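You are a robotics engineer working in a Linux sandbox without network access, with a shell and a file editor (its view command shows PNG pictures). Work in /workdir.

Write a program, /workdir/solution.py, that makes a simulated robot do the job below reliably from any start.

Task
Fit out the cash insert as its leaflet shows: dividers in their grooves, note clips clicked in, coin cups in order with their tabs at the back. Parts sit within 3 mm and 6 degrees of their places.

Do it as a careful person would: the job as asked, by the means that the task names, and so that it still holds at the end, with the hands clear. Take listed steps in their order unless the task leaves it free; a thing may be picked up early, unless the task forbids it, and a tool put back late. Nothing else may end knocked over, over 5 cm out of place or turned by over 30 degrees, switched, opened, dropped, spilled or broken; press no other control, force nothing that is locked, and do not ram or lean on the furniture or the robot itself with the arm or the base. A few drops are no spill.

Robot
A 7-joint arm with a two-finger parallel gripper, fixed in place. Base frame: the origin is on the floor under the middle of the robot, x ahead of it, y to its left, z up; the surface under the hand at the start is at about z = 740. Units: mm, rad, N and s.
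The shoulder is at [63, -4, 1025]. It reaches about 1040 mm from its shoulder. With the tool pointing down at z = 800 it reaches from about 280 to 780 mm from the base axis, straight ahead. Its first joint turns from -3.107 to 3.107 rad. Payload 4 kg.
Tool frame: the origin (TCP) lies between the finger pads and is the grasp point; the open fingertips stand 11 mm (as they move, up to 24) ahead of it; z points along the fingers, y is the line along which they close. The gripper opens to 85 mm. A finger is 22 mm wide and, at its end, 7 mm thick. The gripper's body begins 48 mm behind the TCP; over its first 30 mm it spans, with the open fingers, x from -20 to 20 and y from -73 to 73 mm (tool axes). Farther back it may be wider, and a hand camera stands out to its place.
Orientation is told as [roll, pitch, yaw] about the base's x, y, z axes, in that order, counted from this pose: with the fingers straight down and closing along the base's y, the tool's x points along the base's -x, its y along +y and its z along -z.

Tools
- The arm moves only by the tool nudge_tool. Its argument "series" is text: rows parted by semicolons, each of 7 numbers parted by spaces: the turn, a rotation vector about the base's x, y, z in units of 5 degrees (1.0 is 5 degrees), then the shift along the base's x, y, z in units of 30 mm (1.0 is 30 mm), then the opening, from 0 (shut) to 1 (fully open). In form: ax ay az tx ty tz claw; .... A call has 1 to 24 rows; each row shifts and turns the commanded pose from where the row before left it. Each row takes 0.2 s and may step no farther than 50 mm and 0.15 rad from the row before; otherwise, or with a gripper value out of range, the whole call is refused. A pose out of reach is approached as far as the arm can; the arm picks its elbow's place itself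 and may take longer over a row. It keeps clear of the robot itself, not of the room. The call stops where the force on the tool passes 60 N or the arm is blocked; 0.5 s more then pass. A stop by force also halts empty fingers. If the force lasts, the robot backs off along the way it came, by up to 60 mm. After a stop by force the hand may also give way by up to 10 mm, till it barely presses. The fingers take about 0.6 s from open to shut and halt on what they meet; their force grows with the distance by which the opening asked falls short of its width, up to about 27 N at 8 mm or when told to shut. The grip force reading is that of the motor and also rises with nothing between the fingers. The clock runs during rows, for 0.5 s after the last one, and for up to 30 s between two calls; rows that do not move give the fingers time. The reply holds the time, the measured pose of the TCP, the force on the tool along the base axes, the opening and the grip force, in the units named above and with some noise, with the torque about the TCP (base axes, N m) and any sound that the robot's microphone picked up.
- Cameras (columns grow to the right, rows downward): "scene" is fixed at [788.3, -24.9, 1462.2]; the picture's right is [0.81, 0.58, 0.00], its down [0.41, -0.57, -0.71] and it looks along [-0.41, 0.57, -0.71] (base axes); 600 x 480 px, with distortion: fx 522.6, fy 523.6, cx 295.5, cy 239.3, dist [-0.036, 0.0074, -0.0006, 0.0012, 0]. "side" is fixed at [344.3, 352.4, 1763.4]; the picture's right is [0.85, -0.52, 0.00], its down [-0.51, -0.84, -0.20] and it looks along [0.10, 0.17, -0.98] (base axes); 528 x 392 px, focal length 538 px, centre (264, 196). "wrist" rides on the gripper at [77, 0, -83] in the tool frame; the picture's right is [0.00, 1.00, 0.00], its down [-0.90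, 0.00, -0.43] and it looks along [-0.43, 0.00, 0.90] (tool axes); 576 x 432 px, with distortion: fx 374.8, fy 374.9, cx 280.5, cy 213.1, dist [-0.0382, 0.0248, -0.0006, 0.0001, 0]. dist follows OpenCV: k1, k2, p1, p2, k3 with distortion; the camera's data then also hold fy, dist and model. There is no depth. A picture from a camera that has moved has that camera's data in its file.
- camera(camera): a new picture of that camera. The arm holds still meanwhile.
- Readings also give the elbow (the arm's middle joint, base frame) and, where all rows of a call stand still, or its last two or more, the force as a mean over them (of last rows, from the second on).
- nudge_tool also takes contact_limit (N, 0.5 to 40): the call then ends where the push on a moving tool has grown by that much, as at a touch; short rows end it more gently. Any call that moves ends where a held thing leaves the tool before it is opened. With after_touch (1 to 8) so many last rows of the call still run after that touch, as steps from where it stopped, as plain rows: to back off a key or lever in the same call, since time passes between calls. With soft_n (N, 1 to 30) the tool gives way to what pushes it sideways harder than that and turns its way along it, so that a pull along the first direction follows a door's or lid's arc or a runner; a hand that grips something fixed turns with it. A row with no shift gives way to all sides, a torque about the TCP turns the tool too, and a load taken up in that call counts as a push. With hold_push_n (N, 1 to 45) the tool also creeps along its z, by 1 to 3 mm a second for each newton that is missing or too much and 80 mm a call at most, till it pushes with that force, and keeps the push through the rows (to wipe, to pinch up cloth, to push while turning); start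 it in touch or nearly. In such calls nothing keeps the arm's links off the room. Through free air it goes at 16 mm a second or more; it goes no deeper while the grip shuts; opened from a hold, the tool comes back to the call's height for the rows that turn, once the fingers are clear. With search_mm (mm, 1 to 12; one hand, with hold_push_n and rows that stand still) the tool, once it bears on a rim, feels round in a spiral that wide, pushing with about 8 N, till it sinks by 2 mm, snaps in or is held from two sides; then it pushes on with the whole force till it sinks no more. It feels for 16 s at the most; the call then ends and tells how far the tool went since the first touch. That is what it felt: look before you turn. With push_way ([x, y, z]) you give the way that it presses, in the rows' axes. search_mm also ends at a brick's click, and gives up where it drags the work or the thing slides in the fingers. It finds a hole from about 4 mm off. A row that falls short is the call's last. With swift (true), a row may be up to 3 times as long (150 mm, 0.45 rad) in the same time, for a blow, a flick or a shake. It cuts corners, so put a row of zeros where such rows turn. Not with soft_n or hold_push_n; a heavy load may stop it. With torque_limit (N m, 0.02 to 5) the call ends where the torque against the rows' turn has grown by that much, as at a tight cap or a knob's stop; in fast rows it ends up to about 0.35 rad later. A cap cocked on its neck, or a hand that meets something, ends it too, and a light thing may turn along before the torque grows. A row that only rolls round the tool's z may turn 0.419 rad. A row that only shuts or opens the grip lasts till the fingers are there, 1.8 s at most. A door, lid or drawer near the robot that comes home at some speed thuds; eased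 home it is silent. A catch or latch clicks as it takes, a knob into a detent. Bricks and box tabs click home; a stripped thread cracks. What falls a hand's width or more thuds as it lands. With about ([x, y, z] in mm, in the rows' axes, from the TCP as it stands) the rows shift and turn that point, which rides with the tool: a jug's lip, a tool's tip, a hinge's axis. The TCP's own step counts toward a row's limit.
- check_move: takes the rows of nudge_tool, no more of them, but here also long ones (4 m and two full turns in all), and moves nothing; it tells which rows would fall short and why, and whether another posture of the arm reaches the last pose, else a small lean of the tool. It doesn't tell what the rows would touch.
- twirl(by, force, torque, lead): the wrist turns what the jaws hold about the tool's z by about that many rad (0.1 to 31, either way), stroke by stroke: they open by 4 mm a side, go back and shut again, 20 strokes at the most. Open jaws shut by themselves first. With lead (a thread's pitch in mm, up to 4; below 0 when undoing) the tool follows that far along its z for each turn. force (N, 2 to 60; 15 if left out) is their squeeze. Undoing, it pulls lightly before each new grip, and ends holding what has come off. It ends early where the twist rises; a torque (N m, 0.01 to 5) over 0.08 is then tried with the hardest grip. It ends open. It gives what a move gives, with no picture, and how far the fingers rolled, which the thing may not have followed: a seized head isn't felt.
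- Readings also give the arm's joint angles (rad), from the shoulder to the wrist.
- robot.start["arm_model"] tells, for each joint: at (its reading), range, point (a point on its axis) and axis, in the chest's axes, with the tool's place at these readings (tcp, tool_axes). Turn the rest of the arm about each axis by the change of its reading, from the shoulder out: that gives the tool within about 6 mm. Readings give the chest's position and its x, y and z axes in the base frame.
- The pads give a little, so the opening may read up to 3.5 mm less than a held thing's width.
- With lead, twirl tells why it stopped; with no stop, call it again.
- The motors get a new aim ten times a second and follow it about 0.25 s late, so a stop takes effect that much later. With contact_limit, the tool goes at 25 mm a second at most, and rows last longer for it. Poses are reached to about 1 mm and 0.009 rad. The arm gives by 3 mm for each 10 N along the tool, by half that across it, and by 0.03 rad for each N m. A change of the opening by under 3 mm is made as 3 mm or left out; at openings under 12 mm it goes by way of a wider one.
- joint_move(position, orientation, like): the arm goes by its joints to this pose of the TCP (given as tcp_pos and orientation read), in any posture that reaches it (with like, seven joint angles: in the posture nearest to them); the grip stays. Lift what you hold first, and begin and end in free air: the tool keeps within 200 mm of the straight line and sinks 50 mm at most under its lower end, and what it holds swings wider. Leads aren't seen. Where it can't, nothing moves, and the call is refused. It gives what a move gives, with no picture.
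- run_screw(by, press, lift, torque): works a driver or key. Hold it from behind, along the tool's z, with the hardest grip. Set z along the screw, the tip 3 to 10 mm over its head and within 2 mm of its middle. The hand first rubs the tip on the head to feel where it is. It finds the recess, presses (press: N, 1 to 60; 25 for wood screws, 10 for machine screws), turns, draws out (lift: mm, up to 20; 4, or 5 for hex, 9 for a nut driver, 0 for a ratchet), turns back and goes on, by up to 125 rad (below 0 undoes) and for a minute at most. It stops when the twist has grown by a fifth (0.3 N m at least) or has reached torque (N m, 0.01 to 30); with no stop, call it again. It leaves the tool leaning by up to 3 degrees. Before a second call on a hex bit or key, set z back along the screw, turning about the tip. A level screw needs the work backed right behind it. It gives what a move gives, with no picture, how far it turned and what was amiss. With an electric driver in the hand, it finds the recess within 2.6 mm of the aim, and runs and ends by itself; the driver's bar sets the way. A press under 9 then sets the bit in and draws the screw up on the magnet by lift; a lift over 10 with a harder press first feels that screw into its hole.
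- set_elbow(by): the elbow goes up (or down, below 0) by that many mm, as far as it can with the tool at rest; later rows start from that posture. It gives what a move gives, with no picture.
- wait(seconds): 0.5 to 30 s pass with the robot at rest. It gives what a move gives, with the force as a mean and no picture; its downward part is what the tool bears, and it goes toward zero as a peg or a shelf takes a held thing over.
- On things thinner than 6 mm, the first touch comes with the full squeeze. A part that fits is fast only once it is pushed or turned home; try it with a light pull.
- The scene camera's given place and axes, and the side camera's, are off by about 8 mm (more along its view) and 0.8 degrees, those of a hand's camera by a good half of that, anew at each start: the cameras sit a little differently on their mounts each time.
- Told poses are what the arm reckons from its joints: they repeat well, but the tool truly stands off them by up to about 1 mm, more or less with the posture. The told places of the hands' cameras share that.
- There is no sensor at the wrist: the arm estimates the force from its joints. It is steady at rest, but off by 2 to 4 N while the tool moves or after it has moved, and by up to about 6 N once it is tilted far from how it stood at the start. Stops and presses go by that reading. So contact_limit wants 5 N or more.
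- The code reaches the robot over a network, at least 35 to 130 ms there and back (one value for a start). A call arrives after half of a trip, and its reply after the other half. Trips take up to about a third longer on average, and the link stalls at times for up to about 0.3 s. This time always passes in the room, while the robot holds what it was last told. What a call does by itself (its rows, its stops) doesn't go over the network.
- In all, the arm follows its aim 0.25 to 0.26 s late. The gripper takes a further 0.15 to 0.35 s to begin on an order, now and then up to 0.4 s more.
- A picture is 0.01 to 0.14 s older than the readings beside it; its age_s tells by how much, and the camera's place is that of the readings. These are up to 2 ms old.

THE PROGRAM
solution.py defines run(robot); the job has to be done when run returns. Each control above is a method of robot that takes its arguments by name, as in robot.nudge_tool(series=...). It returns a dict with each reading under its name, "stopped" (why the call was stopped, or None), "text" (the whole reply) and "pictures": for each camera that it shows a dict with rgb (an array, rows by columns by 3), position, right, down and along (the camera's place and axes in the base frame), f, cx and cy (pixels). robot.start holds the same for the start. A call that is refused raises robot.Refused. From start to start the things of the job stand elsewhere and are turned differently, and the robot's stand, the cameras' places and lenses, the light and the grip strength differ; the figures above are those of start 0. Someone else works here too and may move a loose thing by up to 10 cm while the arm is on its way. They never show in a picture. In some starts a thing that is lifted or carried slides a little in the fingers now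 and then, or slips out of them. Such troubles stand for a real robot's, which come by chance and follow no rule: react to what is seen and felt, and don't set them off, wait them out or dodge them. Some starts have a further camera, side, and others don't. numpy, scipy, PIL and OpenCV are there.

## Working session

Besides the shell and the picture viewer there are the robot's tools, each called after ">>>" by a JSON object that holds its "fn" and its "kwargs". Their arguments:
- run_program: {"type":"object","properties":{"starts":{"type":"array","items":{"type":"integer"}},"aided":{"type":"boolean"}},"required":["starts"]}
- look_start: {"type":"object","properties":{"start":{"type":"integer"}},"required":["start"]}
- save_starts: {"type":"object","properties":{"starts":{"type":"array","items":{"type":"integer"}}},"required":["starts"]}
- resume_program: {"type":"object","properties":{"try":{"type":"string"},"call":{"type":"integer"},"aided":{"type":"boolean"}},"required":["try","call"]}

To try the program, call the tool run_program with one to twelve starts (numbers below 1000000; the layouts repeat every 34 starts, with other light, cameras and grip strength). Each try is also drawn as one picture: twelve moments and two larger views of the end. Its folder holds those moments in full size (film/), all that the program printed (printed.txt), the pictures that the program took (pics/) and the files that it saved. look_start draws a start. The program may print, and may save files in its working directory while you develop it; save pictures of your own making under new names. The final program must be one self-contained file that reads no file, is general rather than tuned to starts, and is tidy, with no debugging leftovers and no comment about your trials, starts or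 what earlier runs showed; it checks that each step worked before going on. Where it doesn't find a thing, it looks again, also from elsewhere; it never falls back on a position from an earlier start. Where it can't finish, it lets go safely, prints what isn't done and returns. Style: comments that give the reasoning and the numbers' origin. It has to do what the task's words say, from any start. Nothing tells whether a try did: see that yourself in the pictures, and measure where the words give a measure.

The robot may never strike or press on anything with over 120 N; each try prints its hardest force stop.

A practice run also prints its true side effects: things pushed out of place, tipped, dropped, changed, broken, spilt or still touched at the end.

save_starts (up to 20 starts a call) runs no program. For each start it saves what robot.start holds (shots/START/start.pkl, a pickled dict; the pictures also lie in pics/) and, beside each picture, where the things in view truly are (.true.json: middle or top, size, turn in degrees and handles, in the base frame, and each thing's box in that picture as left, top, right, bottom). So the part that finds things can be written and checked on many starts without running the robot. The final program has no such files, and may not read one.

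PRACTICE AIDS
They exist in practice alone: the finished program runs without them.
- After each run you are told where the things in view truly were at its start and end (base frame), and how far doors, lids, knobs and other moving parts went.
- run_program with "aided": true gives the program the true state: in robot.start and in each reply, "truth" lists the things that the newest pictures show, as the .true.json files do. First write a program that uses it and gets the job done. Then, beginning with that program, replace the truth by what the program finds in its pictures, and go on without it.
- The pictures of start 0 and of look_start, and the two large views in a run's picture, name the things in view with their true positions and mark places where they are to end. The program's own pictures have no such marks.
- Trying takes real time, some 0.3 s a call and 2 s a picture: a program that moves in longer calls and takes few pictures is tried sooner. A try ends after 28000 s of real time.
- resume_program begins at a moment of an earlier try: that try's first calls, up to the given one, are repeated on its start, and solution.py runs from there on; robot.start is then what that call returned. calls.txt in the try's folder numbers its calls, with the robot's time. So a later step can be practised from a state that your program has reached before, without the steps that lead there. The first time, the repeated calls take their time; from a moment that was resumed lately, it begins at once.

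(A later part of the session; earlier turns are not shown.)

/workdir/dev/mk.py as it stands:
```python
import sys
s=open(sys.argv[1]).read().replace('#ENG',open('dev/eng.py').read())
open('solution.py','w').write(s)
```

```bash
cd /workdir; ls; wc -l src/*; cat mk.py; cat tmp/ed.py
```

```text
dev
mk.py
pics
runs
shots
solution.py
src
src_v1
src_v2
start0
tmp
  157 src/a_geo.py
   96 src/b_models.py
  361 src/c_vision.py
  145 src/d_arm.py
  154 src/e_parts.py
  237 src/f_world.py
  330 src/g_job.py
   69 src/z_dev.py
 1549 total
import sys
parts=['a_geo','b_models','c_vision','d_arm']+['e_parts','f_world','g_job']
final='final' in sys.argv
s=''.join(open(f'src/{p}.py').read() for p in parts)
if final: s=''.join(l for l in s.splitlines(True) if not l.rstrip().endswith('#D'))
else: s+=open('src/z_dev.py').read()
for a in sys.argv[1:]:
    if '=' in a: s+='\n'+a+'\n'
open('solution.py','w').write(s)
compile(s,'solution.py','exec')
def sub(f,old,new,count=1):
    s=open(f).read(); assert s.count(old)>=1,(f,old); open(f,'w').write(s.replace(old,new) if count==0 else s.replace(old,new,count))
def cut(f,a,b,new):
    s=open(f).read(); i=s.index(a); j=s.index(b,i) if b else len(s); open(f,'w').write(s[:i]+new+s[j:])
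A,B,C,D,P,W,J,DEV=['src/%s.py'%n for n in 'a_geo b_models c_vision d_arm e_parts f_world g_job z_dev'.split()]
```

```bash
cd /workdir; cat src/a_geo.py src/b_models.py
```

```text
"""Fits out the cash insert as its leaflet shows: dividers, note clips, coin cups.

Every thing is known by a small model of convex solids. A coarse search over colour maps
proposes poses, and fitting the model's edges to the wrist pictures makes them exact.
Lengths are mm, angles rad, forces N. A pose is a 4 x 4 matrix. A thing's own frame has
x to the right, y to the back and z up, as it sits in the insert.
"""
from collections import namedtuple
from itertools import product

import cv2
import numpy as np
from numpy.linalg import inv
from scipy.ndimage import gaussian_filter
from scipy.spatial.transform import Rotation


# ---------------------------------------------------------------- poses

def turn(vector):
    return Rotation.from_rotvec(vector).as_matrix()


def turn_vector(R):
    return Rotation.from_matrix(R).as_rotvec()


def pose(R=np.eye(3), t=(0, 0, 0)):
    T = np.eye(4)
    T[:3, :3], T[:3, 3] = R, t
    return T


def apply(T, points):
    return np.asarray(points, float) @ T[:3, :3].T + T[:3, 3]


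def nudge(v):
    """The pose of a shift v[:3] and a turn v[3:]."""
    return pose(turn(v[3:]), v[:3])


def shifted(T, by):
    return pose(T[:3, :3], T[:3, 3] + by)


def raised(T, by):
    return shifted(T, (0, 0, by))


def apart(A, B):
    """Distance and angle between two poses."""
    return (np.linalg.norm(A[:3, 3] - B[:3, 3]),
            np.linalg.norm(turn_vector(A[:3, :3].T @ B[:3, :3])))


def level(T, height):
    return pose(turn([0, 0, np.arctan2(T[1, 0], T[0, 0])]), (*T[:2, 3], height))


def unit(vectors):
    return vectors / np.linalg.norm(vectors, axis=-1, keepdims=True)


def wrap(angle):
    return (angle + np.pi) % (2 * np.pi) - np.pi


# ---------------------------------------------------------------- models

class Solid:
    """A convex solid between two rings of corners."""

    def __init__(self, lower, upper, colour, edges=True):
        lower, upper = np.array(lower, float), np.array(upper, float)
        self.corners = np.vstack([lower, upper])
        self.colour = colour
        sides = list(zip(lower, np.roll(lower, -1, 0), upper))
        self.planes = []
        for a, b, c in [lower[:3], upper[:3]] + sides:
            normal = np.cross(b - a, c - a)
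            normal *= np.sign(normal @ (a - self.corners.mean(0))) / np.linalg.norm(normal)
            self.planes.append([*normal, normal @ a])
        rings = [e for ring in (lower, upper) for e in zip(ring, np.roll(ring, -1, 0))]
        self.edges = rings + list(zip(lower, upper)) if edges else []

    def faces_at(self, point):
        """The normals of the two faces that meet at a point of an edge."""
        planes = np.array(self.planes)
        return planes[np.argsort(np.abs(planes @ [*point, -1]))[:2], :3]


def box(x, y, z, colour, edges=True):
    ring = [(x[0], y[0]), (x[1], y[0]), (x[1], y[1]), (x[0], y[1])]
    return Solid([(*p, z[0]) for p in ring], [(*p, z[1]) for p in ring], colour, edges)


def prism(half_width, outline, colour, edges=True):
    """An outline in y and z, drawn out along x."""
    return Solid([(-half_width, *p) for p in outline], [(half_width, *p) for p in outline],
                 colour, edges)


def rounded(y, z, cut):
    """A rectangle with its corners cut."""
    return [(y[0] + cut, z[0]), (y[1] - cut, z[0]), (y[1], z[0] + cut), (y[1], z[1] - cut),
            (y[1] - cut, z[1]), (y[0] + cut, z[1]), (y[0], z[1] - cut), (y[0], z[0] + cut)]


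class Shape:
    """Solids, with points spread along their edges.

    Light comes from above, so walls are darker than tops by the share that shade tells.
    Edges no higher than foot are left out.
    """

    def __init__(self, solids, spacing=3.0, shade=0.5, foot=-np.inf):
        self.shade = shade
        most = max(len(s.planes) for s in solids)
        self.planes = np.array([s.planes + s.planes[:1] * (most - len(s.planes))
                                for s in solids], np.float32)
        self.colours = np.array([s.colour for s in solids], float)
        self.corners = np.vstack([s.corners for s in solids])
        self.low, self.high = self.corners.min(0), self.corners.max(0)
        self.middle = (self.low + self.high) / 2
        points, ways, faces = [], [], []
        for solid in solids:
            for a, b in solid.edges:
                length = np.linalg.norm(b - a)
                if length <= 2.5 or max(a[2], b[2]) <= foot:
                    continue
                count = max(int(5 / spacing), int(length / spacing))
                points += [a + (b - a) * (k + 0.5) / count for k in range(count)]
                ways += [(b - a) / length] * count
                faces += [solid.faces_at((a + b) / 2)] * count
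        self.points, self.ways, self.faces = np.array(points), np.array(ways), np.array(faces)

    def distance(self, points):
        """About how far points lie outside the shape; below 0 inside."""
        planes = self.planes.transpose(1, 0, 2)
        beyond = planes[..., :3] @ np.asarray(points, np.float32).T - planes[..., 3:]
        return beyond.max(0).min(0)

    def cast(self, origin, rays):
        """Which rays pass near the shape; their depth, normal and colour where they hit."""
        normals = self.planes[..., :3]
        with np.errstate(divide='ignore', invalid='ignore'):
            a, b = (self.low - origin) / rays, (self.high - origin) / rays
            near = np.flatnonzero(np.minimum(a, b).max(1) <= np.maximum(a, b).min(1))
            slope = normals.transpose(1, 0, 2) @ rays[near].astype(np.float32).T
            depth = (self.planes[..., 3] - normals @ origin.astype(np.float32)).T[..., None] / slope
        entries = np.where(slope < 0, depth, -np.inf)
        enter, leave = entries.max(0), np.where(slope >= 0, depth, np.inf).min(0)
        enter[(enter > leave) | (enter <= 0)] = np.inf
        solid, ray = enter.argmin(0), np.arange(len(near))
        face = entries[:, solid, ray].argmax(0)
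        return near, enter[solid, ray], normals[solid, face], self.colours[solid]


# Colours are RGB of faces that look up, in a picture balanced so that the insert is DARK.
DARK, CREAM, BENCH, TRAY = (88, 87, 87), (205, 200, 180), (135, 155, 138), (122, 124, 128)
STEEL, ORANGE, HIDDEN = (205, 205, 200), (220, 125, 60), (np.nan,) * 3
# The leaflet's order of the cups, from left to right.
CUP_COLOURS = {'white': (205, 202, 190), 'yellow': (190, 150, 25), 'green': (50, 125, 60),
               'blue': (50, 95, 165), 'red': (165, 45, 45)}

# The sizes below are those of the things themselves, measured in close wrist pictures.
GROOVES = [66.5 * k for k in (-1, 0, 1)]
SOCKETS = [66.55 * k for k in (-1.5, -0.5, 0.5, 1.5)]
BAYS = [53.2 * k for k in (-2, -1, 0, 1, 2)]
FLOOR, RAIL = 6.0, 40.0     # the insert's floor and its back rail, above the bench
TRAY_FLOOR = 4.0


def insert_shape():
    """The insert; its origin is on the bench under its middle."""
    solids = [box((-138, 138), (-123.4, 126.5), (0, FLOOR), DARK),
              box((-138, 138), (-126, -123.4), (0, 34), CREAM),
              box((-138, 138), (-123.4, -118.7), (0, 30), DARK),
              box((-133.2, 133.2), (-44.1, -36.8), (0, 32), DARK),
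              box((-138, 138), (99.6, 109), (0, RAIL), DARK),
              box((-138, 138), (117.4, 126.5), (0, RAIL), DARK)]
    xs = [-138] + [x + side for x in SOCKETS for side in (-7.2, 7.2)] + [138]
    solids += [box(x, (109, 117.4), (0, RAIL), DARK) for x in zip(xs[::2], xs[1::2])]
    solids += [box((x - 7.2, x + 7.2), (109, 117.4), (0, 28), (44, 43, 43), False)
               for x in SOCKETS]
    solids += [box((x + 25.8, x + 27.4), (-118.7, -44.1), (0, 12.8), DARK) for x in BAYS[:-1]]
    for side in (-1, 1):
        solids.append(box((side * 133.15, side * 137.85), (-123.4, 99.6), (0, RAIL), DARK))
        solids += [box((x + side * 3.7, x + side * 5.25), y, (0, 32.3), DARK)
                   for x in GROOVES for y in ((-36.8, -30.3), (93.1, 99.6))]
    # Where its walls meet the bench, a shadow some 3 mm wide would be taken for the edge.
    return Shape(solids, foot=FLOOR)


def cup_shape(colour):
    """A cup with slightly flaring walls and its tab; the origin is under its middle."""
    solids = [box((-22, 22), (-33, 33), (0, 2), tuple(0.8 * c for c in colour), False),
              box((-16.6, 16.6), (32.6, 35.2), (29, 50), colour)]
    rings = ((22.7, 34.4, 0), (24.75, 36, 30))
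    for s in (-1, 1):
        solids.append(Solid(*[[(s * x, 2 - y, z), (s * x, y - 2, z), (s * (x - 2.6), y - 2, z),
                               (s * (x - 2.6), 2 - y, z)] for x, y, z in rings], colour))
        solids.append(Solid(*[[(2 - x, s * y, z), (x - 2, s * y, z), (x - 2, s * (y - 2.6), z),
                               (2 - x, s * (y - 2.6), z)] for x, y, z in rings], colour))
    return Shape(solids, 2.0)


INSERT = insert_shape()
INSERT_BODY = Shape([box((-138, 138), (-126, 126), (0, RAIL), DARK)])
# A divider's origin is the middle of its lower edge.
DIVIDER = Shape([prism(1.41, [(67.5, 0), (67.5, 36), (45.3, 50), (-45.3, 50), (-67.5, 36),
                              (-67.5, 0)], STEEL)], 1.6)
# A clip's origin is the middle of its head's underside, where the peg begins.
# Only the outlines of its head, peg and roller are used: the wires glint, and edges are round.
CLIP = Shape([prism(11.4, rounded((-9.8, 9.8), (0, 17.5), 1), ORANGE),
              box((-6.6, 6.6), (-3.6, 3.6), (-7.8, 0), ORANGE),
              prism(10.5, rounded((-81.8, -74.8), (-29, -22), 2), ORANGE)], 1.5, shade=0)
CUP_BODY = Shape([box((-24, 24), (-35, 35), (0, 30), DARK), box((-17, 17), (32, 35), (30, 50), DARK)])


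def fingertip(width):
    """How far the fingertips stand ahead of the TCP: 24 mm shut, 11 mm open."""
    share = width / 85
    return 24.3 - 13.3 * (0.75 * share ** 2 + 0.25 * share ** 6)


def fingers(gap, *rings):
    """Both fingers in the tool frame, between cross-sections of half width, thickness and z."""
    def ring(side, x, thick, z):
        inner, outer = side * gap / 2, side * (gap / 2 + thick)
        return [(-x, inner, z), (x, inner, z), (x, outer, z), (-x, outer, z)]
    return [Solid(*[ring(side, *sizes) for sizes in rings], HIDDEN) for side in (-1, 1)]


def finger_mask(width):
    """The fingers, a little too large: what they cover in a picture is not used."""
    tip = fingertip(width)
    return Shape(fingers(width - 1.4, (12.5, 11, tip + 1.5), (12.5, 21, tip - 37))
                 + fingers(width - 1.4, (16, 31, tip - 35), (22, 61, tip - 80)), 50)


def hand_points(width, opening):
    """Points on the outline of the hand and its camera, as it closes from opening on width.

    The 2 mm next to the part are left out, and the last 3 mm of the tips, which may touch.
    """
    tip, stroke = fingertip(width), (opening - width) / 2 - 2
    pads = fingers(width + 4, (11, 7 + stroke, tip - 3), (11, 12.5 + stroke, tip - 37))
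    rest = fingers(opening, (16, 24, tip - 37), (20, 31, -48)) + [
        box((-20, 20), (-50, 50), (-78, -48), HIDDEN), box((-45, 45), (-45, 45), (-160, -78), HIDDEN),
        box((55, 97), (-45, 45), (-110, -75), HIDDEN)]
    return np.vstack([Shape(pads, 2.5).points, Shape(rest, 6).points])
```

```bash
cd /workdir; cat src/c_vision.py
```

```text
# ---------------------------------------------------------------- seeing

class View:
    """A picture with its camera. mount corrects the told camera pose, gain the colours."""

    def __init__(self, picture, mount=np.eye(4), gain=1.0, fingers=()):
        self.image = cv2.GaussianBlur(picture['rgb'].astype(np.float32), (0, 0), 0.6)
        self.image *= np.float32(gain)
        u, _, vt = np.linalg.svd(np.array([picture['right'], picture['down'], picture['along']]).T)
        self.camera = pose(u @ vt, picture['position']) @ mount
        self.focal = np.array([picture['f'], picture.get('fy', picture['f'])])
        self.centre = np.array([picture['cx'], picture['cy']])
        self.dist = np.array(picture.get('dist', np.zeros(5)), float)
        self.fingers = list(fingers)

    def pixel(self, points):
        """Pixels of points given in the camera's frame."""
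        z = np.maximum(points[..., 2], 1.0)
        x, y = points[..., 0] / z, points[..., 1] / z
        k1, k2, p1, p2, k3 = self.dist
        r = np.minimum(x * x + y * y, 2.0)
        g = 1 + r * (k1 + r * (k2 + r * k3))
        return np.stack([x * g + 2 * p1 * x * y + p2 * (r + 2 * x * x),
                         y * g + p1 * (r + 2 * y * y) + 2 * p2 * x * y], -1) * self.focal + self.centre

    def project(self, points):
        return self.pixel(apply(inv(self.camera), points))

    def render(self, rays, scene, ground):
        """Depth and colour along rays."""
        depth = np.full(len(rays), np.inf)
        colour = np.tile(np.array(ground, float), (len(rays), 1))
        for shape, T in scene + self.fingers:
            M = inv(T) @ self.camera
            ray, hit, normal, paint = shape.cast(M[:3, 3], rays @ M[:3, :3].T)
            first = hit < depth[ray]
            depth[ray[first]] = hit[first]
            steep = 1 - np.clip(normal[first] @ T[2, :3], 0, 1)
            colour[ray[first]] = paint[first] * (1 - shape.shade * steep)[:, None]
        return depth, colour

    def rays(self, spacing):
        """A grid of rays over the picture."""
        rows, columns = np.mgrid[spacing / 2:self.image.shape[0]:spacing,
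                                 spacing / 2:self.image.shape[1]:spacing]
        pixels = np.dstack([columns, rows]) - 0.5
        rays = np.dstack([(pixels - self.centre) / self.focal + 1e-6, np.ones(rows.shape)])
        rays[..., :2] += (pixels - self.pixel(rays)) / self.focal
        return rays

    def depths(self, rays, scene):
        return self.render(rays.reshape(-1, 3), scene, BENCH)[0].reshape(rays.shape[:-1])

    def unexplained(self, paint, scene):
        """A map by paint, with NaN on the fingers and on known things of that paint.

        Also gives how far each pixel sees before it meets a known thing.
        """
        rays = self.rays(3)
        depth, colour = self.render(rays.reshape(-1, 3), scene, DARK)
        colour = colour.reshape(rays.shape).astype(np.float32)
        alike = cv2.dilate(np.float32(paint(np.nan_to_num(colour)) > 0.25), np.ones((3, 3)))
        known, depth = (cv2.resize(small, self.image.shape[1::-1], interpolation=cv2.INTER_NEAREST)
                        for small in (alike + np.isnan(colour[..., 0]), depth.reshape(alike.shape)))
        return np.float32(np.where(known > 0, np.nan, paint(self.image))), np.float32(depth)

    def surface(self, shape, T):
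        """Points spread over what shows of a shape, and up to 3 pixels beyond its outline."""
        rays = self.rays(1.5)
        fingers, depth = self.depths(rays, []), self.depths(rays, [(shape, T)])
        depth = cv2.erode(np.where(depth < fingers, depth, 1e6), np.ones((5, 5)))
        shows = depth < np.minimum(fingers, 1e6)
        return apply(self.camera, rays[shows] * depth[shows, None])

    def lines(self):
        """Each pixel's edge as a complex number, of size up to 1 and at twice the edge's angle.

        So it doesn't matter which side is the brighter one.
        """
        image = np.log(self.image + 30)
        slope = cv2.Sobel(image, -1, 1, 0) + 1j * cv2.Sobel(image, -1, 0, 1)
        return (slope ** 2).sum(2) / ((np.abs(slope) ** 2).sum(2) + 0.15)

    def edges(self, shape, T, others, ground):
        """The shape's edge points that should show a clean step of colour.

        Gives the points, their pixels, the pixel direction across each edge and the step.
        """
        M = inv(self.camera) @ T
        Q = apply(M, shape.points)
        uv = self.pixel(Q)
        along = self.pixel(Q + 0.5 * shape.ways @ M[:3, :3].T) - uv
        length = np.linalg.norm(along, axis=1)
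        limit = np.array(self.image.shape[1::-1]) - 5
        i = np.flatnonzero((Q[:, 2] > 30) & (uv > 4).all(1) & (uv < limit).all(1)
                           & (length * Q[:, 2] / self.focal[0] > 0.15))
        across = np.c_[-along[i, 1], along[i, 0]] / length[i, None]
        aside = np.c_[across / self.focal, np.zeros(len(i))]
        # Four rays astride the edge: the outer ones show whether another edge is too near.
        rays = np.vstack([Q[i] / Q[i, 2:] + gap * aside for gap in (-1.5, -0.05, 0.05, 1.5)])
        depth, colour = self.render(rays, [(shape, T)] + others, ground)
        depth, colour = depth.reshape(4, -1), colour.reshape(4, -1, 3)
        before, size, after = np.linalg.norm(np.diff(colour, axis=0), axis=2)
        clean = ((np.abs(depth[1:3].min(0) - Q[i, 2]) < 0.7)
                 & (size > 0.11 * np.linalg.norm(colour[1] + colour[2], axis=1))
                 & (before < 0.3 * size) & (after < 0.3 * size))
        step = (colour[2] - colour[1])[clean] / size[clean, None]
        return apply(T, shape.points[i[clean]]), uv[i[clean]], across[clean], step

    def measure(self, shape, T, others, ground, reach):
        """Looks reach pixels to either side of each edge point for steps of its colour.

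        Gives the points, how their pixels move with them, and for every half pixel across
        the edge how firmly a step lies there (0 to 1) and where exactly.
        """
        points, uv, across, step = self.edges(shape, T, others, ground)
        s = np.arange(-reach - 1.5, reach + 1.6, 0.5)
        if not len(points):
            return points, points, *np.zeros((2, 0, len(s) - 6))
        profile = 0
        for aside in (-1.2, 0, 1.2):
            at = (uv + aside * across[:, ::-1] * (1, -1))[:, None] + s[:, None] * across[:, None]
            profile += cv2.remap(self.image, at.astype(np.float32), None, cv2.INTER_CUBIC,
                                 borderMode=cv2.BORDER_REPLICATE) / 3
        slope = np.einsum('nsc,nc->ns', profile[:, 2:] - profile[:, :-2], step)
        a, b, c = slope[:, 1:-3], slope[:, 2:-2], slope[:, 3:-1]
        # Grain makes steps of some 2 % of the brightness; one of 4 % counts half.
        contrast = np.maximum(b, 0) / (np.linalg.norm(profile[:, 3:-3], axis=2) + 40)
        firm = ((b >= a) & (b > c)) * contrast ** 2 / (contrast ** 2 + 0.04 ** 2)
        where = s[3:-3] + np.clip(0.25 * (a - c) / np.minimum(a - 2 * b + c, -1e-6), -0.25, 0.25)
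        pull = np.stack([((self.project(points + 0.01 * e) - uv) * across).sum(1) / 0.01
                         for e in np.eye(3)], 1)
        return points, pull, firm, where


def sample(lines, pixels):
    at = pixels.reshape(-1, *pixels.shape[-2:]).astype(np.float32)
    both = cv2.remap(np.dstack([lines.real, lines.imag]), at, None, cv2.INTER_LINEAR)
    return (both @ [1, 1j]).reshape(pixels.shape[:-1])


def jacobian(points, pull, frame):
    """Pixel offsets for each of the six small motions of a frame."""
    pull = pull @ frame[:3, :3]
    return np.c_[pull, np.cross(apply(inv(frame), points), pull)]


TRIALS = np.random.default_rng(0).normal(size=(3000, 6)) * np.linspace(0, 1, 3000)[:, None] ** 0.3


def pair(J, firm, where, reach, stiffness, change=0.0):
    """Picks the step in the picture that belongs to each edge point; gives offsets and weights.

    Walls have edges side by side, so the nearest step is often the wrong one. Instead, many
    small motions of the whole shape are tried, and the one that meets the most steps decides.
    """
    blur = max(0.8, reach / 7)
    row, expected = np.arange(len(J)), np.zeros(len(J))
    if reach > 2 and len(J):
        s = np.arange(firm.shape[1]) / 2
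        support = np.minimum(firm @ np.exp(-0.5 * ((s - s[:, None]) / blur) ** 2), 1)
        likely = inv(J.T @ J / len(J) / (reach / 3) ** 2 + np.diag(stiffness))
        motions = TRIALS @ np.linalg.cholesky(likely).T
        columns = np.clip(np.rint(2 * (motions @ J.T + reach)), 0, len(s) - 1).astype(int)
        votes = support[row, columns].sum(1) - 0.5 * (change + motions) ** 2 @ stiffness
        expected = J @ motions[votes.argmax()]
    weight = firm / (1 + ((where - expected[:, None]) / (1.5 * blur)) ** 2) ** 2
    best = weight.argmax(1)
    return where[row, best], weight[row, best]


def fit(views, shape, start, spread, others=(), ground=TRAY, reaches=(8, 4, 2, 2), frame=None):
    """Fits a shape's edges to the views; gives its pose and the share of edges that agree.

    spread is how far the pose may be off in each of the six motions of frame.
    """
    frame = start if frame is None else frame
    stiffness = 1 / np.array(spread, float) ** 2
    change, T, weight = np.zeros(6), start, []
    for reach in reaches:
        found = zip(*[view.measure(shape, T, list(others), ground, reach) for view in views])
        points, pull, firm, where = map(np.concatenate, found)
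        J = jacobian(points, pull, frame @ nudge(change))
        offset, weight = pair(J, firm, where, reach, stiffness, change)
        change += np.linalg.solve(J.T @ (J * weight[:, None]) + np.diag(stiffness),
                                  J.T @ (weight * offset) - stiffness * change)
        T = frame @ nudge(change) @ inv(frame) @ start
    return T, np.sum(weight) / (len(weight) + 8)


def surest(fits):
    return max(fits, key=lambda found: found[1], default=(None, 0))


def best_fit(views, shape, starts, *args, **kwargs):
    return surest(fit(views, shape, start, *args, **kwargs) for start in starts)


def calibrate(views, start):
    """Finds the wrist camera's true mount and the insert's pose together.

    The mount is off by some 5 mm and 0.01 rad; each arm pose by about 0.2 mm more.
    """
    told = [view.camera for view in views]
    stiffness = 1 / np.r_[[5] * 3, [0.01] * 3, 30, 30, 0.5, 1e-4, 1e-4, 1,
                          ([0.2] * 3 + [5e-4] * 3) * len(views)] ** 2
    x = np.zeros(len(stiffness))
    loose = 1 / np.array([8, 8, 8, 0.01, 0.01, 0.02]) ** 2
    for reach in (20, 12, 6, 4, 2, 2):
        H, g, T = np.diag(stiffness), -stiffness * x, start @ nudge(x[6:12])
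        for k, view in enumerate(views):
            own = slice(12 + 6 * k, 18 + 6 * k)
            view.camera = told[k] @ nudge(x[:6]) @ nudge(x[own])
            points, pull, firm, where = view.measure(INSERT, T, [], BENCH, reach)
            J = np.zeros((len(points), len(x)))
            J[:, :6] = J[:, own] = -jacobian(points, pull, view.camera)
            J[:, 6:12] = jacobian(points, pull, T)
            offset, weight = pair(J[:, 6:12], firm, where, reach, loose)
            H += J.T @ (J * weight[:, None])
            g += J.T @ (weight * offset)
        x += np.linalg.solve(H, g)
    return nudge(x[:6]), start @ nudge(x[6:12])


def search(views, maps, body, rest, heights, centre, radius, cell, count, yaws=72):
    """Coarse poses of a thing that stands within radius of centre, each with a score up to 1.

    The maps tell from 0 to 1 how much each pixel of a view looks like the thing. Laid onto
    level planes at the given heights, the least of all maps is high only where the thing can be.
    Its cross-sections are slid over these at each yaw: inside should be high, a ring round it low.
    """
    def grid(half):
        line = np.arange(-half, half + 1) * float(cell)
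        return np.stack(np.meshgrid(line, line, [0.0]), -1)[:, :, 0]

    ground = grid(int(radius / cell)) + centre
    patch = grid(int(np.linalg.norm(body.corners, axis=1).max() / cell) + 6)
    planes = [np.nan_to_num(np.fmin.reduce(
        [cv2.remap(picture, np.float32(view.project(ground + (0, 0, z))), None, cv2.INTER_LINEAR,
                   borderValue=np.nan) for view, picture in zip(views, maps)]), nan=0.2)
              for z in heights]
    poses = [pose(turn([0, 0, 2 * np.pi * k / yaws])) @ rest for k in range(yaws)]
    best, which = np.full(ground.shape[:2], -np.inf), np.zeros(ground.shape[:2], int)
    for k, T in enumerate(poses):
        outside = [body.distance(apply(inv(T), patch.reshape(-1, 3) + (0, 0, z))) > cell / 2
                   for z in heights]
        away = np.array([cv2.distanceTransform(np.uint8(o).reshape(patch.shape[:2]), cv2.DIST_L2, 3)
                         for o in outside])
        inside, ring = away == 0, (away > 1.5) & (away < 5)
        kernels = np.float32(inside / inside.sum() - ring / ring.sum())
        score = sum(cv2.filter2D(plane, -1, kernel, borderType=cv2.BORDER_REPLICATE)
                    for plane, kernel in zip(planes, kernels))
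        which[score > best] = k
        best = np.maximum(best, score)
    found = []
    while len(found) < count and best.max() > 0.06:
        i = np.unravel_index(best.argmax(), best.shape)
        T = shifted(poses[which[i]], ground[i])
        found.append((T, best[i]))
        # Peaks near this one, or along its length, belong to the same thing.
        offset = (ground - ground[i]) @ T[:3, :3]
        best[(np.abs(offset) < np.maximum(10 * cell, (body.high - body.low) / 3)).all(2)] = -np.inf
    return found


class Tumble:
    """Looks for a thing that may lie in any way, by the contrast across its outline.

    Each view's map is drawn out along its rays through a block of cells; lengths are in cells.
    """

    CELL, SIZE = 2.0, (140, 140, 60)

    def __init__(self, views, paint, body, scene, centre):
        self.corner = centre - self.CELL * np.array([self.SIZE[0] / 2, self.SIZE[1] / 2, 4])
        self.blocks = np.array([self.block(view, paint, scene) for view in views])
        self.cameras = [(view.camera[:3, 3] - self.corner) / self.CELL for view in views]
        some = np.linspace(0, len(body.points) - 1, 150).astype(int)
        self.middle, self.faces = body.middle, body.faces[some]
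        self.points = (body.points[some] - body.middle) / self.CELL

    def block(self, view, paint, scene):
        Q = apply(inv(view.camera), self.corner + self.CELL * np.indices(self.SIZE).reshape(3, -1).T)
        at = np.float32(view.pixel(Q)).reshape(self.SIZE[0], -1, 2)
        value, depth = (cv2.remap(picture, at, None, cv2.INTER_NEAREST, borderValue=np.nan).ravel()
                        for picture in view.unexplained(paint, scene))
        # Faces in shade count in full. What can't be seen counts a little, as it may be the thing.
        seen = (Q[:, 2] < depth + 2) & np.isfinite(value)
        return np.float32(np.where(seen, np.minimum(2.5 * value, 1), 0.3)).reshape(self.SIZE)

    def score(self, blocks, gap, R, t):
        """The mean contrast, gap inside and outside the outline, for many poses."""
        out = gap * unit(self.faces.sum(1))
        at = np.float32(R) @ np.float32([self.points - out, self.points + out]).reshape(-1, 3).T
        at = np.int32(at + np.float32(t[..., None] + 0.5)).transpose(1, 0, 2)
        cells = np.ravel_multi_index(at, self.SIZE, mode='clip').reshape(len(t), 2, -1)
        total = 0
        for block, camera in zip(blocks, self.cameras):
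            look = np.einsum('nij,ni->nj', R, camera - t)
            outline = (look @ self.faces[:, 0].T) * (look @ self.faces[:, 1].T) < 0
            inside, outside = block.ravel()[cells].transpose(1, 0, 2)
            total += ((inside - outside) * outline).sum(1) / outline.sum(1)
        return total / len(blocks)

    def poses(self, count, throws=30000):
        """Throws the thing at random onto the cells that all views agree on; the best throws
        are then improved by ever smaller random steps. Gives unlike poses with their scores."""
        rng = np.random.default_rng(0)
        chance = np.float64(self.blocks.min(0).ravel()) ** 8 + 1e-12
        cells = np.unravel_index(rng.choice(chance.size, throws, p=chance / chance.sum()), self.SIZE)
        R = Rotation.random(throws, rng).as_matrix()
        within = rng.choice(self.points, throws) * rng.random((throws, 1)) ** 0.3
        t = np.transpose(cells) - np.einsum('nij,nj->ni', R, within)
        radius = np.linalg.norm(self.points, axis=1).mean()
        for blur, keep in ((2.5, 1500), (1.4, 500), (0.7, 200)):
            blocks = gaussian_filter(self.blocks, (0, blur, blur, blur))
            scores = self.score(blocks, 1.2 * blur, R, t)
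            best = np.argsort(-scores)[:keep]
            R, t, scores = R[best], t[best], scores[best]
            for _ in range(100):
                step = blur * rng.normal(size=(keep, 6)) * rng.random((keep, 1))
                R_new, t_new = R @ turn(step[:, 3:] * 2 / radius), t + step[:, :3]
                new = self.score(blocks, 1.2 * blur, R_new, t_new)
                up = new > scores
                R[up], t[up], scores[up] = R_new[up], t_new[up], new[up]
        found = []
        for i in np.argsort(-scores):
            T = pose(R[i], self.corner + self.CELL * t[i])
            if all(np.greater(apart(T, other), (10, 0.3)).any() for other, _ in found):
                found.append((T, scores[i]))
        return [(T @ pose(t=-self.middle), score) for T, score in found[:count]]


def darkness(image):
    """The insert is about half as bright as most of what lies round it."""
    grey = np.log(image.mean(2) + 8)
    return np.clip((np.median(grey) - grey) / 0.7, 0, 1)


def paleness(image):
    """Steel and white are bright even in their weakest colour, and a little warm in tint.

    The trays are bluish and the bench is green. Thin rims are widened a little.
    """
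    r, g, b = np.log(cv2.GaussianBlur(image, (0, 0), 0.8) + 10).transpose(2, 0, 1)
    least = cv2.dilate(image.min(2), np.ones((2, 2)))
    terms = [np.log(least / 70 + 1e-3) / 1.2, (0.09 - np.abs(g - (r + b) / 2)) / 0.04,
             (r - b + 0.04) / 0.04, (0.3 - r + b) / 0.1]
    return np.clip(terms, 0, 1).prod(0)


def hue_of(degrees, saturation):
    """A map of one hue. Ratios of the colours are used, as they don't change with the light."""
    def paint(image):
        r, g, b = np.log(image + 10).transpose(2, 0, 1)
        tint = (r - g) / 2 ** 0.5 + 1j * (r + g - 2 * b) / 6 ** 0.5
        off = np.angle(tint * np.exp(-1j * np.radians(degrees))) / np.radians(14)
        return np.clip(3 * np.abs(tint) / saturation - 1, 0, 1) * np.exp(-off ** 4)
    return paint
```

```bash
cd /workdir; cat src/d_arm.py src/e_parts.py
```

```text
# ---------------------------------------------------------------- the arm

# Fingers down, closing along x, with the wrist camera on the side of +y.
DOWN = np.array([[0, 1.0, 0], [1, 0, 0], [0, 0, -1]])
CAMERA_AT, CAMERA_LOOKS = np.array([77, 0, -83.0]), np.array([-0.43, 0, 0.903])
STRAIGHT_DOWN = 0.44    # the lean of the hand at which its camera looks straight down
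# From the arm's model: the wrist's centre lies 309.5 mm behind the TCP.
WRIST, UPPER_ARM, FOREARM = (0, 0, -309.5), 420, 315


def hand(yaw, lean):
    """The hand with its camera on the back side of a thing at yaw, leaning its tips that way."""
    return turn([0, 0, yaw]) @ turn([lean, 0, 0]) @ DOWN


def withdrawn(tool, by):
    """The tool drawn back as steeply upward as the faces of its fingers allow."""
    return shifted(tool, by * unit((0, 0, 1) - tool[2, 1] * tool[:3, 1]))


class Arm:
    def __init__(self, robot):
        self.robot, self.now = robot, robot.start
        self.shoulder = np.add(robot.start['arm_model']['point'][1], robot.start['chest position'])
        self.opening = 85.0
        self.mount, self.gain = np.eye(4), 1.0
        self.heard = ''

    @property
    def tool(self):
        R = Rotation.from_euler('xyz', self.now['orientation']).as_matrix()
        return pose(R @ np.diag([-1.0, 1, -1]), self.now['tcp_pos'])

    @property
    def width(self):
        return self.now['grip_width']

    def reaches(self, T):
        """Whether the arm gets there with its elbow up, and no joint close to its limit."""
        span = apply(T, WRIST) - self.shoulder
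        length, way = np.linalg.norm(span), unit(span)
        if not 255 < length < 715:
            return False
        along = (length ** 2 + UPPER_ARM ** 2 - FOREARM ** 2) / (2 * length)
        elbow = along * way + np.sqrt(UPPER_ARM ** 2 - along ** 2) * unit((0, 0, 1) - way[2] * way)
        return (span - elbow) @ T[:3, 2] > FOREARM * np.cos(1.96) and abs(self.spin(T)) < 2.9

    def outward(self, point):
        """The yaw at which a thing at this point has its back away from the robot."""
        x, y = point[:2] - self.shoulder[:2]
        return np.arctan2(-x, y)

    def spin(self, T):
        """How far the camera's side of the hand is turned from outward."""
        return wrap(np.arctan2(T[1, 1], T[0, 1]) - self.outward(T[:3, 3]))

    def move(self, *goals, step=45, opening=None, rest=1, **options):
        """Goes in straight lines through the goals, then rests so many rows.

        Gives the reason for a stop, or None.
        """
        if opening is not None:
            self.opening = opening
        rows, at = [], self.tool
        for goal in goals:
            shift, spin = goal[:3, 3] - at[:3, 3], turn_vector(goal[:3, :3] @ at[:3, :3].T)
            count = int(max(np.linalg.norm(shift) / step, np.linalg.norm(spin) / 0.14)) + 1
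            rows += [np.r_[spin / np.radians(5), shift / 30] / count] * count
            at = goal
        rows += [np.zeros(6)] * rest
        for first in range(0, len(rows), 24):
            series = '; '.join(' '.join(f'{v:.4f}' for v in (*row, self.opening / 85))
                               for row in rows[first:first + 24])
            self.now = self.robot.nudge_tool(series=series, **options)
            self.heard += str(self.now.get('heard', ''))
            if self.now['stopped']:
                break
        return self.now['stopped']

    def rise(self, by, **options):
        return self.move(raised(self.tool, by), **options)

    def unwind(self):
        """Takes the posture with the elbow up and the wrist unwound.

        That may swing the hand about, so it is done high up and near the robot.
        """
        yaw = self.outward(self.tool[:3, 3])
        place = self.shoulder + turn([0, 0, yaw]) @ (0, 450, 80)
        self.rise(np.clip(place[2] - self.tool[2, 3], 0, 100), rest=0)
        self.move(pose(self.tool[:3, :3], place))
        angles = Rotation.from_matrix(hand(yaw, 0.3) @ np.diag([-1.0, 1, -1])).as_euler('xyz')
        try:
            self.now = self.robot.joint_move(position=place.tolist(), orientation=angles.tolist(),
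                                             like=[yaw + np.pi / 2, 0.2, 0, 1.6, 0, 1.0, 0])
        except self.robot.Refused:
            self.now = self.robot.set_elbow(by=200)
        log('UNWIND', self.now['joint angles'])  #D

    def way_to(self, goal, height):
        """The poses on the way to goal, with the TCP at least at this height between them."""
        here = self.tool
        start, end = (raised(T, max(0, height - T[2, 3])) for T in (here, goal))
        way = [start] if start[2, 3] > here[2, 3] + 3 else []
        # The last joint ends where the camera faces the robot, so the hand never turns through
        # there: half way it has the mean of its two turns, counted from outward.
        spins, middle = (self.spin(start), self.spin(end)), (start[:3, 3] + end[:3, 3]) / 2
        if abs(spins[0] - spins[1]) > 2:
            way.append(pose(hand(self.outward(middle) + np.mean(spins), 0.2), middle))
        return way + ([end, goal] if end[2, 3] > goal[2, 3] else [goal])

    def travel(self, goal, height, **options):
        """Goes to goal at this height or above, unwinding if it falls short; tells if it arrived."""
        if self.move(*self.way_to(goal, height), **options):
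            return False
        if not self.at(goal):
            log('fell short', apart(self.tool, goal), self.now['text'][:300])  #D
            self.unwind()
            self.move(*self.way_to(goal, height), **options)
        return self.at(goal)

    @property
    def twisted(self):
        """With the shoulder or the wrist turned over, joints soon run into their limits."""
        angles = self.now['joint angles']
        return angles[1] < -0.05 or angles[5] < 0 and abs(angles[4]) > 1.4

    def at(self, goal):
        distance, angle = apart(self.tool, goal)
        return distance < 5 and angle < 0.05

    def viewpoint(self, point, distance, spin=0.0, lean=STRAIGHT_DOWN, roll=0.0):
        """A pose in reach from which the camera sees point; spin is counted from outward."""
        for further in np.arange(0, 0.8, 0.05):
            R = turn([0, 0, self.outward(point)]) @ turn([0, roll, 0]) @ turn([further, 0, 0]) @ hand(spin, lean)
            T = pose(R, point - R @ (CAMERA_AT + distance * CAMERA_LOOKS))
            if self.reaches(T):
                break
        return T

    def look(self):
        picture = self.robot.camera(camera='wrist')['pictures']['wrist']
        return View(picture, self.mount, self.gain, [(finger_mask(self.width), self.tool)])


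# ---------------------------------------------------------------- the parts

FLIP = pose(turn([0, 0, np.pi]))
X, Y, Z = np.eye(3)


class Pinch:
    """A way to hold a part: the fingers come from the side of up and close along across.

    They cover the point at, where the part is width wide, and their tips reach depth past it.
    """

    def __init__(self, at, depth, width, opening, across=X, up=Z):
        self.frame = pose(np.transpose([across, np.cross(up, across), up]), at)
        self.depth, self.width, self.opening = depth, width, opening
        self.hand = hand_points(width, opening)

    def grasp(self, lean, side):
        """The tool's pose on the part, with the camera behind it (side 0) or before it (pi)."""
        R = hand(side, lean)
        # A leaning finger, 22 mm wide, reaches lower with one corner of its tip.
        tips = (0, np.cos(side) * self.depth * np.tan(lean), 11 * abs(np.sin(lean)) - self.depth)
        return self.frame @ pose(R, tips - R[:, 2] * fingertip(self.width))


class Part:
    """One part and its slot, which is its pose in the insert's frame when it is home.

    standing is its pose over the bench in its tray, with the heights at which it shows best.
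    The first pinch is the usual one; the others are for a part that has fallen. If none of
    them takes it home at once, it is put at one of its stages and taken anew from there.
    """

    alike = 1               # how many parts look the same
    sure = 0.35             # the share of its edges that have to show
    twins = [np.eye(4)]     # turns that a coarse search can't tell apart
    symmetries = [np.eye(4)]
    stages = []

    def middle(self, T):
        return apply(T, self.shape.middle)


def on_end(foot, way):
    """The two poses of a divider that stands on its end and leans toward way."""
    lean = turn(0.11 * np.cross(Z, way))
    turns = [lean @ np.transpose([face, Z, np.cross(face, Z)]) for face in (way, -way)]
    return [pose(R, (*foot, FLOOR) - R @ (0, -67.5, 25)) for R in turns]


class Divider(Part):
    kind, alike = 'divider', 3
    sure = 0.6          # any pale straight edge, such as the leaflet's, explains half of it
    shape = body = outline = DIVIDER
    paint = staticmethod(paleness)
    standing = pose(t=(0, 0, TRAY_FLOOR)), [53]
    symmetries = [np.eye(4), FLIP]
    # By its faces, and deep, so that it has far to go before it slides out.
    # One that lies flat can only be taken by its long edges; then it is stood on its end.
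    pinches = [Pinch((0, 0, 28), 20, 3, 20), Pinch((0, 0, 22), 20, 3, 20, up=-Z)] + [
        Pinch((0, y, 25), depth, 50, 62, Z, up)
        for depth in (8, 2) for y in (0, -18, 18) for up in (X, -X)]
    # Its foot is then some 3.5 mm off the rail, the cross wall or a side wall.
    stages = sum([on_end((x, y), way) for y, way in ((94.5, Y), (-32.5, -Y))
                  for x in (-102, 102, -33.25, 33.25)]
                 + [on_end((128 * side, 30), side * X) for side in (-1, 1)], [])
    hover = 85          # clear of the rail however far it has slid

    def __init__(self, number):
        self.name, self.slot = f'divider {number + 1}', pose(t=(GROOVES[number], 31.4, FLOOR))


class Clip(Part):
    kind, alike = 'clip', 4
    shape = body = outline = CLIP
    paint = staticmethod(hue_of(59, 0.55))
    standing = pose(turn([0.055, 0, 0]), (0, 0, 38.8)), [54, 10]
    # By the sides of its head: in the tray the heads stand only 16 mm apart.
    # Else by the head's front and back, above the wires, which leave it at a height of 9 mm.
    pinches = [Pinch((0, 0, 9), 6, 24, 28), Pinch((0, 0, 14), 3, 20, 28, Y)]
    # It can rest on its peg and roller, across the coin bays, which are still empty.
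    stages = [pose(turn([0, 0, side * np.pi / 2]) @ turn([-0.26, 0, 0]), (x - 8 * side, -81.4, FLOOR + 9))
              for side in (-1, 1) for x in (0, -53.2 * side)]
    hover = 18          # its peg, 8 mm long, is then 10 mm over the rail

    def __init__(self, number):
        self.name, self.slot = f'note clip {number + 1}', pose(t=(SOCKETS[number], 113.2, RAIL))


class Cup(Part):
    outline = CUP_BODY
    standing = pose(t=(0, 0, TRAY_FLOOR)), [33, 50]
    twins = [np.eye(4), FLIP]
    # By the edges of its tab, above its neighbours' rims; else by the tab's faces, or its body.
    pinches = [Pinch((0, 32.5, 38), 6, 34, 43), Pinch((0, 33.9, 40), 6, 3, 14, Y)] + [
        Pinch((0, 0, 15 + 9 * up), 6, width, width + 11, across, up * Z)
        for up in (1, -1) for width, across in ((72, Y), (49, X))]
    hover = 42
    HUES = {'yellow': (79, 1.0), 'green': (165, 0.35), 'blue': (-113, 0.42), 'red': (33, 0.68)}

    def __init__(self, number):
        colour = list(CUP_COLOURS)[number]
        self.name = self.kind = f'{colour} coin cup'
        self.slot = pose(t=(BAYS[number], -81.4, FLOOR))
        # Held round its body, it is let go a little over its bay, either way round.
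        # One that is upside down is first laid there on its side.
        lying = [pose(turn([0, side * np.pi / 2, 0]), (-25 * side, 0, 25)) for side in (-1, 1)]
        self.stages = [raised(self.slot @ T, by) for T in self.twins + lying for by in (8, 20)]
        self.shape = cup_shape(CUP_COLOURS[colour])
        # Inside, the white cup is no brighter than the tray; only its rim stands out.
        self.paint, self.body = ((hue_of(*self.HUES[colour]), CUP_BODY) if colour in self.HUES
                                 else (paleness, self.shape))


# A part at the pose start is taken with this pinch and grasp, and brought to slot.
Move = namedtuple('Move', 'start pinch grasp slot')


class Grip:
    """A part in the fingers on its way to slot; held is its pose in the tool frame.

    A part that slides goes down and tips about the line along which the fingers close. Its
    edges are noted in a picture taken at the grasp, and looked for again in later ones.
    """

    DROPS, TIPS = np.arange(-8, 12.1, 0.5), np.radians(np.arange(-25, 25.1, 0.5))

    def __init__(self, part, move, held, tool, view):
        self.part, self.pinch, self.slot = part, move.pinch, move.slot
        self.held = self.first = held
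        pads = (0, 0, fingertip(self.pinch.width) - self.pinch.depth / 2)
        self.pivot = pose((held @ self.pinch.frame)[:3, :3], pads)
        points = view.surface(part.shape, tool @ held)
        lines = sample(view.lines(), view.project(points))
        keep = np.argsort(-np.abs(lines))[:1500]
        self.points, self.lines = apply(inv(tool @ held), points[keep]), lines[keep]

    def slid(self, drop, tip):
        return self.pivot @ nudge([0, 0, -drop, tip, 0, 0]) @ inv(self.pivot) @ self.first

    def update(self, tool, view):
        if self.pinch in Divider.pinches[:2]:
            return      # of a divider held by its faces only the edge shows; its slide is felt
        lines, down = view.lines(), -self.DROPS[:, None, None] * (tool @ self.pivot)[:3, 2]
        tipped = [apply(tool @ self.slid(0, tip), self.points) for tip in self.TIPS]
        scores = np.real([sample(lines, view.project(points + down)) @ self.lines.conj()
                          for points in tipped]) / np.sum(np.abs(self.lines) ** 2)
        # Shadows move too, so a slide has to fit clearly better than none.
        scores += 0.08 * np.exp(-(self.DROPS / 4) ** 2 - (self.TIPS[:, None] / 0.07) ** 2)
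        i, j = np.unravel_index(scores.argmax(), scores.shape)
        self.held = self.slid(self.DROPS[j], self.TIPS[i])
        log('  in hand', self.DROPS[j], round(np.degrees(self.TIPS[i]), 1), round(scores.max(), 2), round(scores[50, 16], 2), true_part(None, self.part, tool @ self.held))  #D
```

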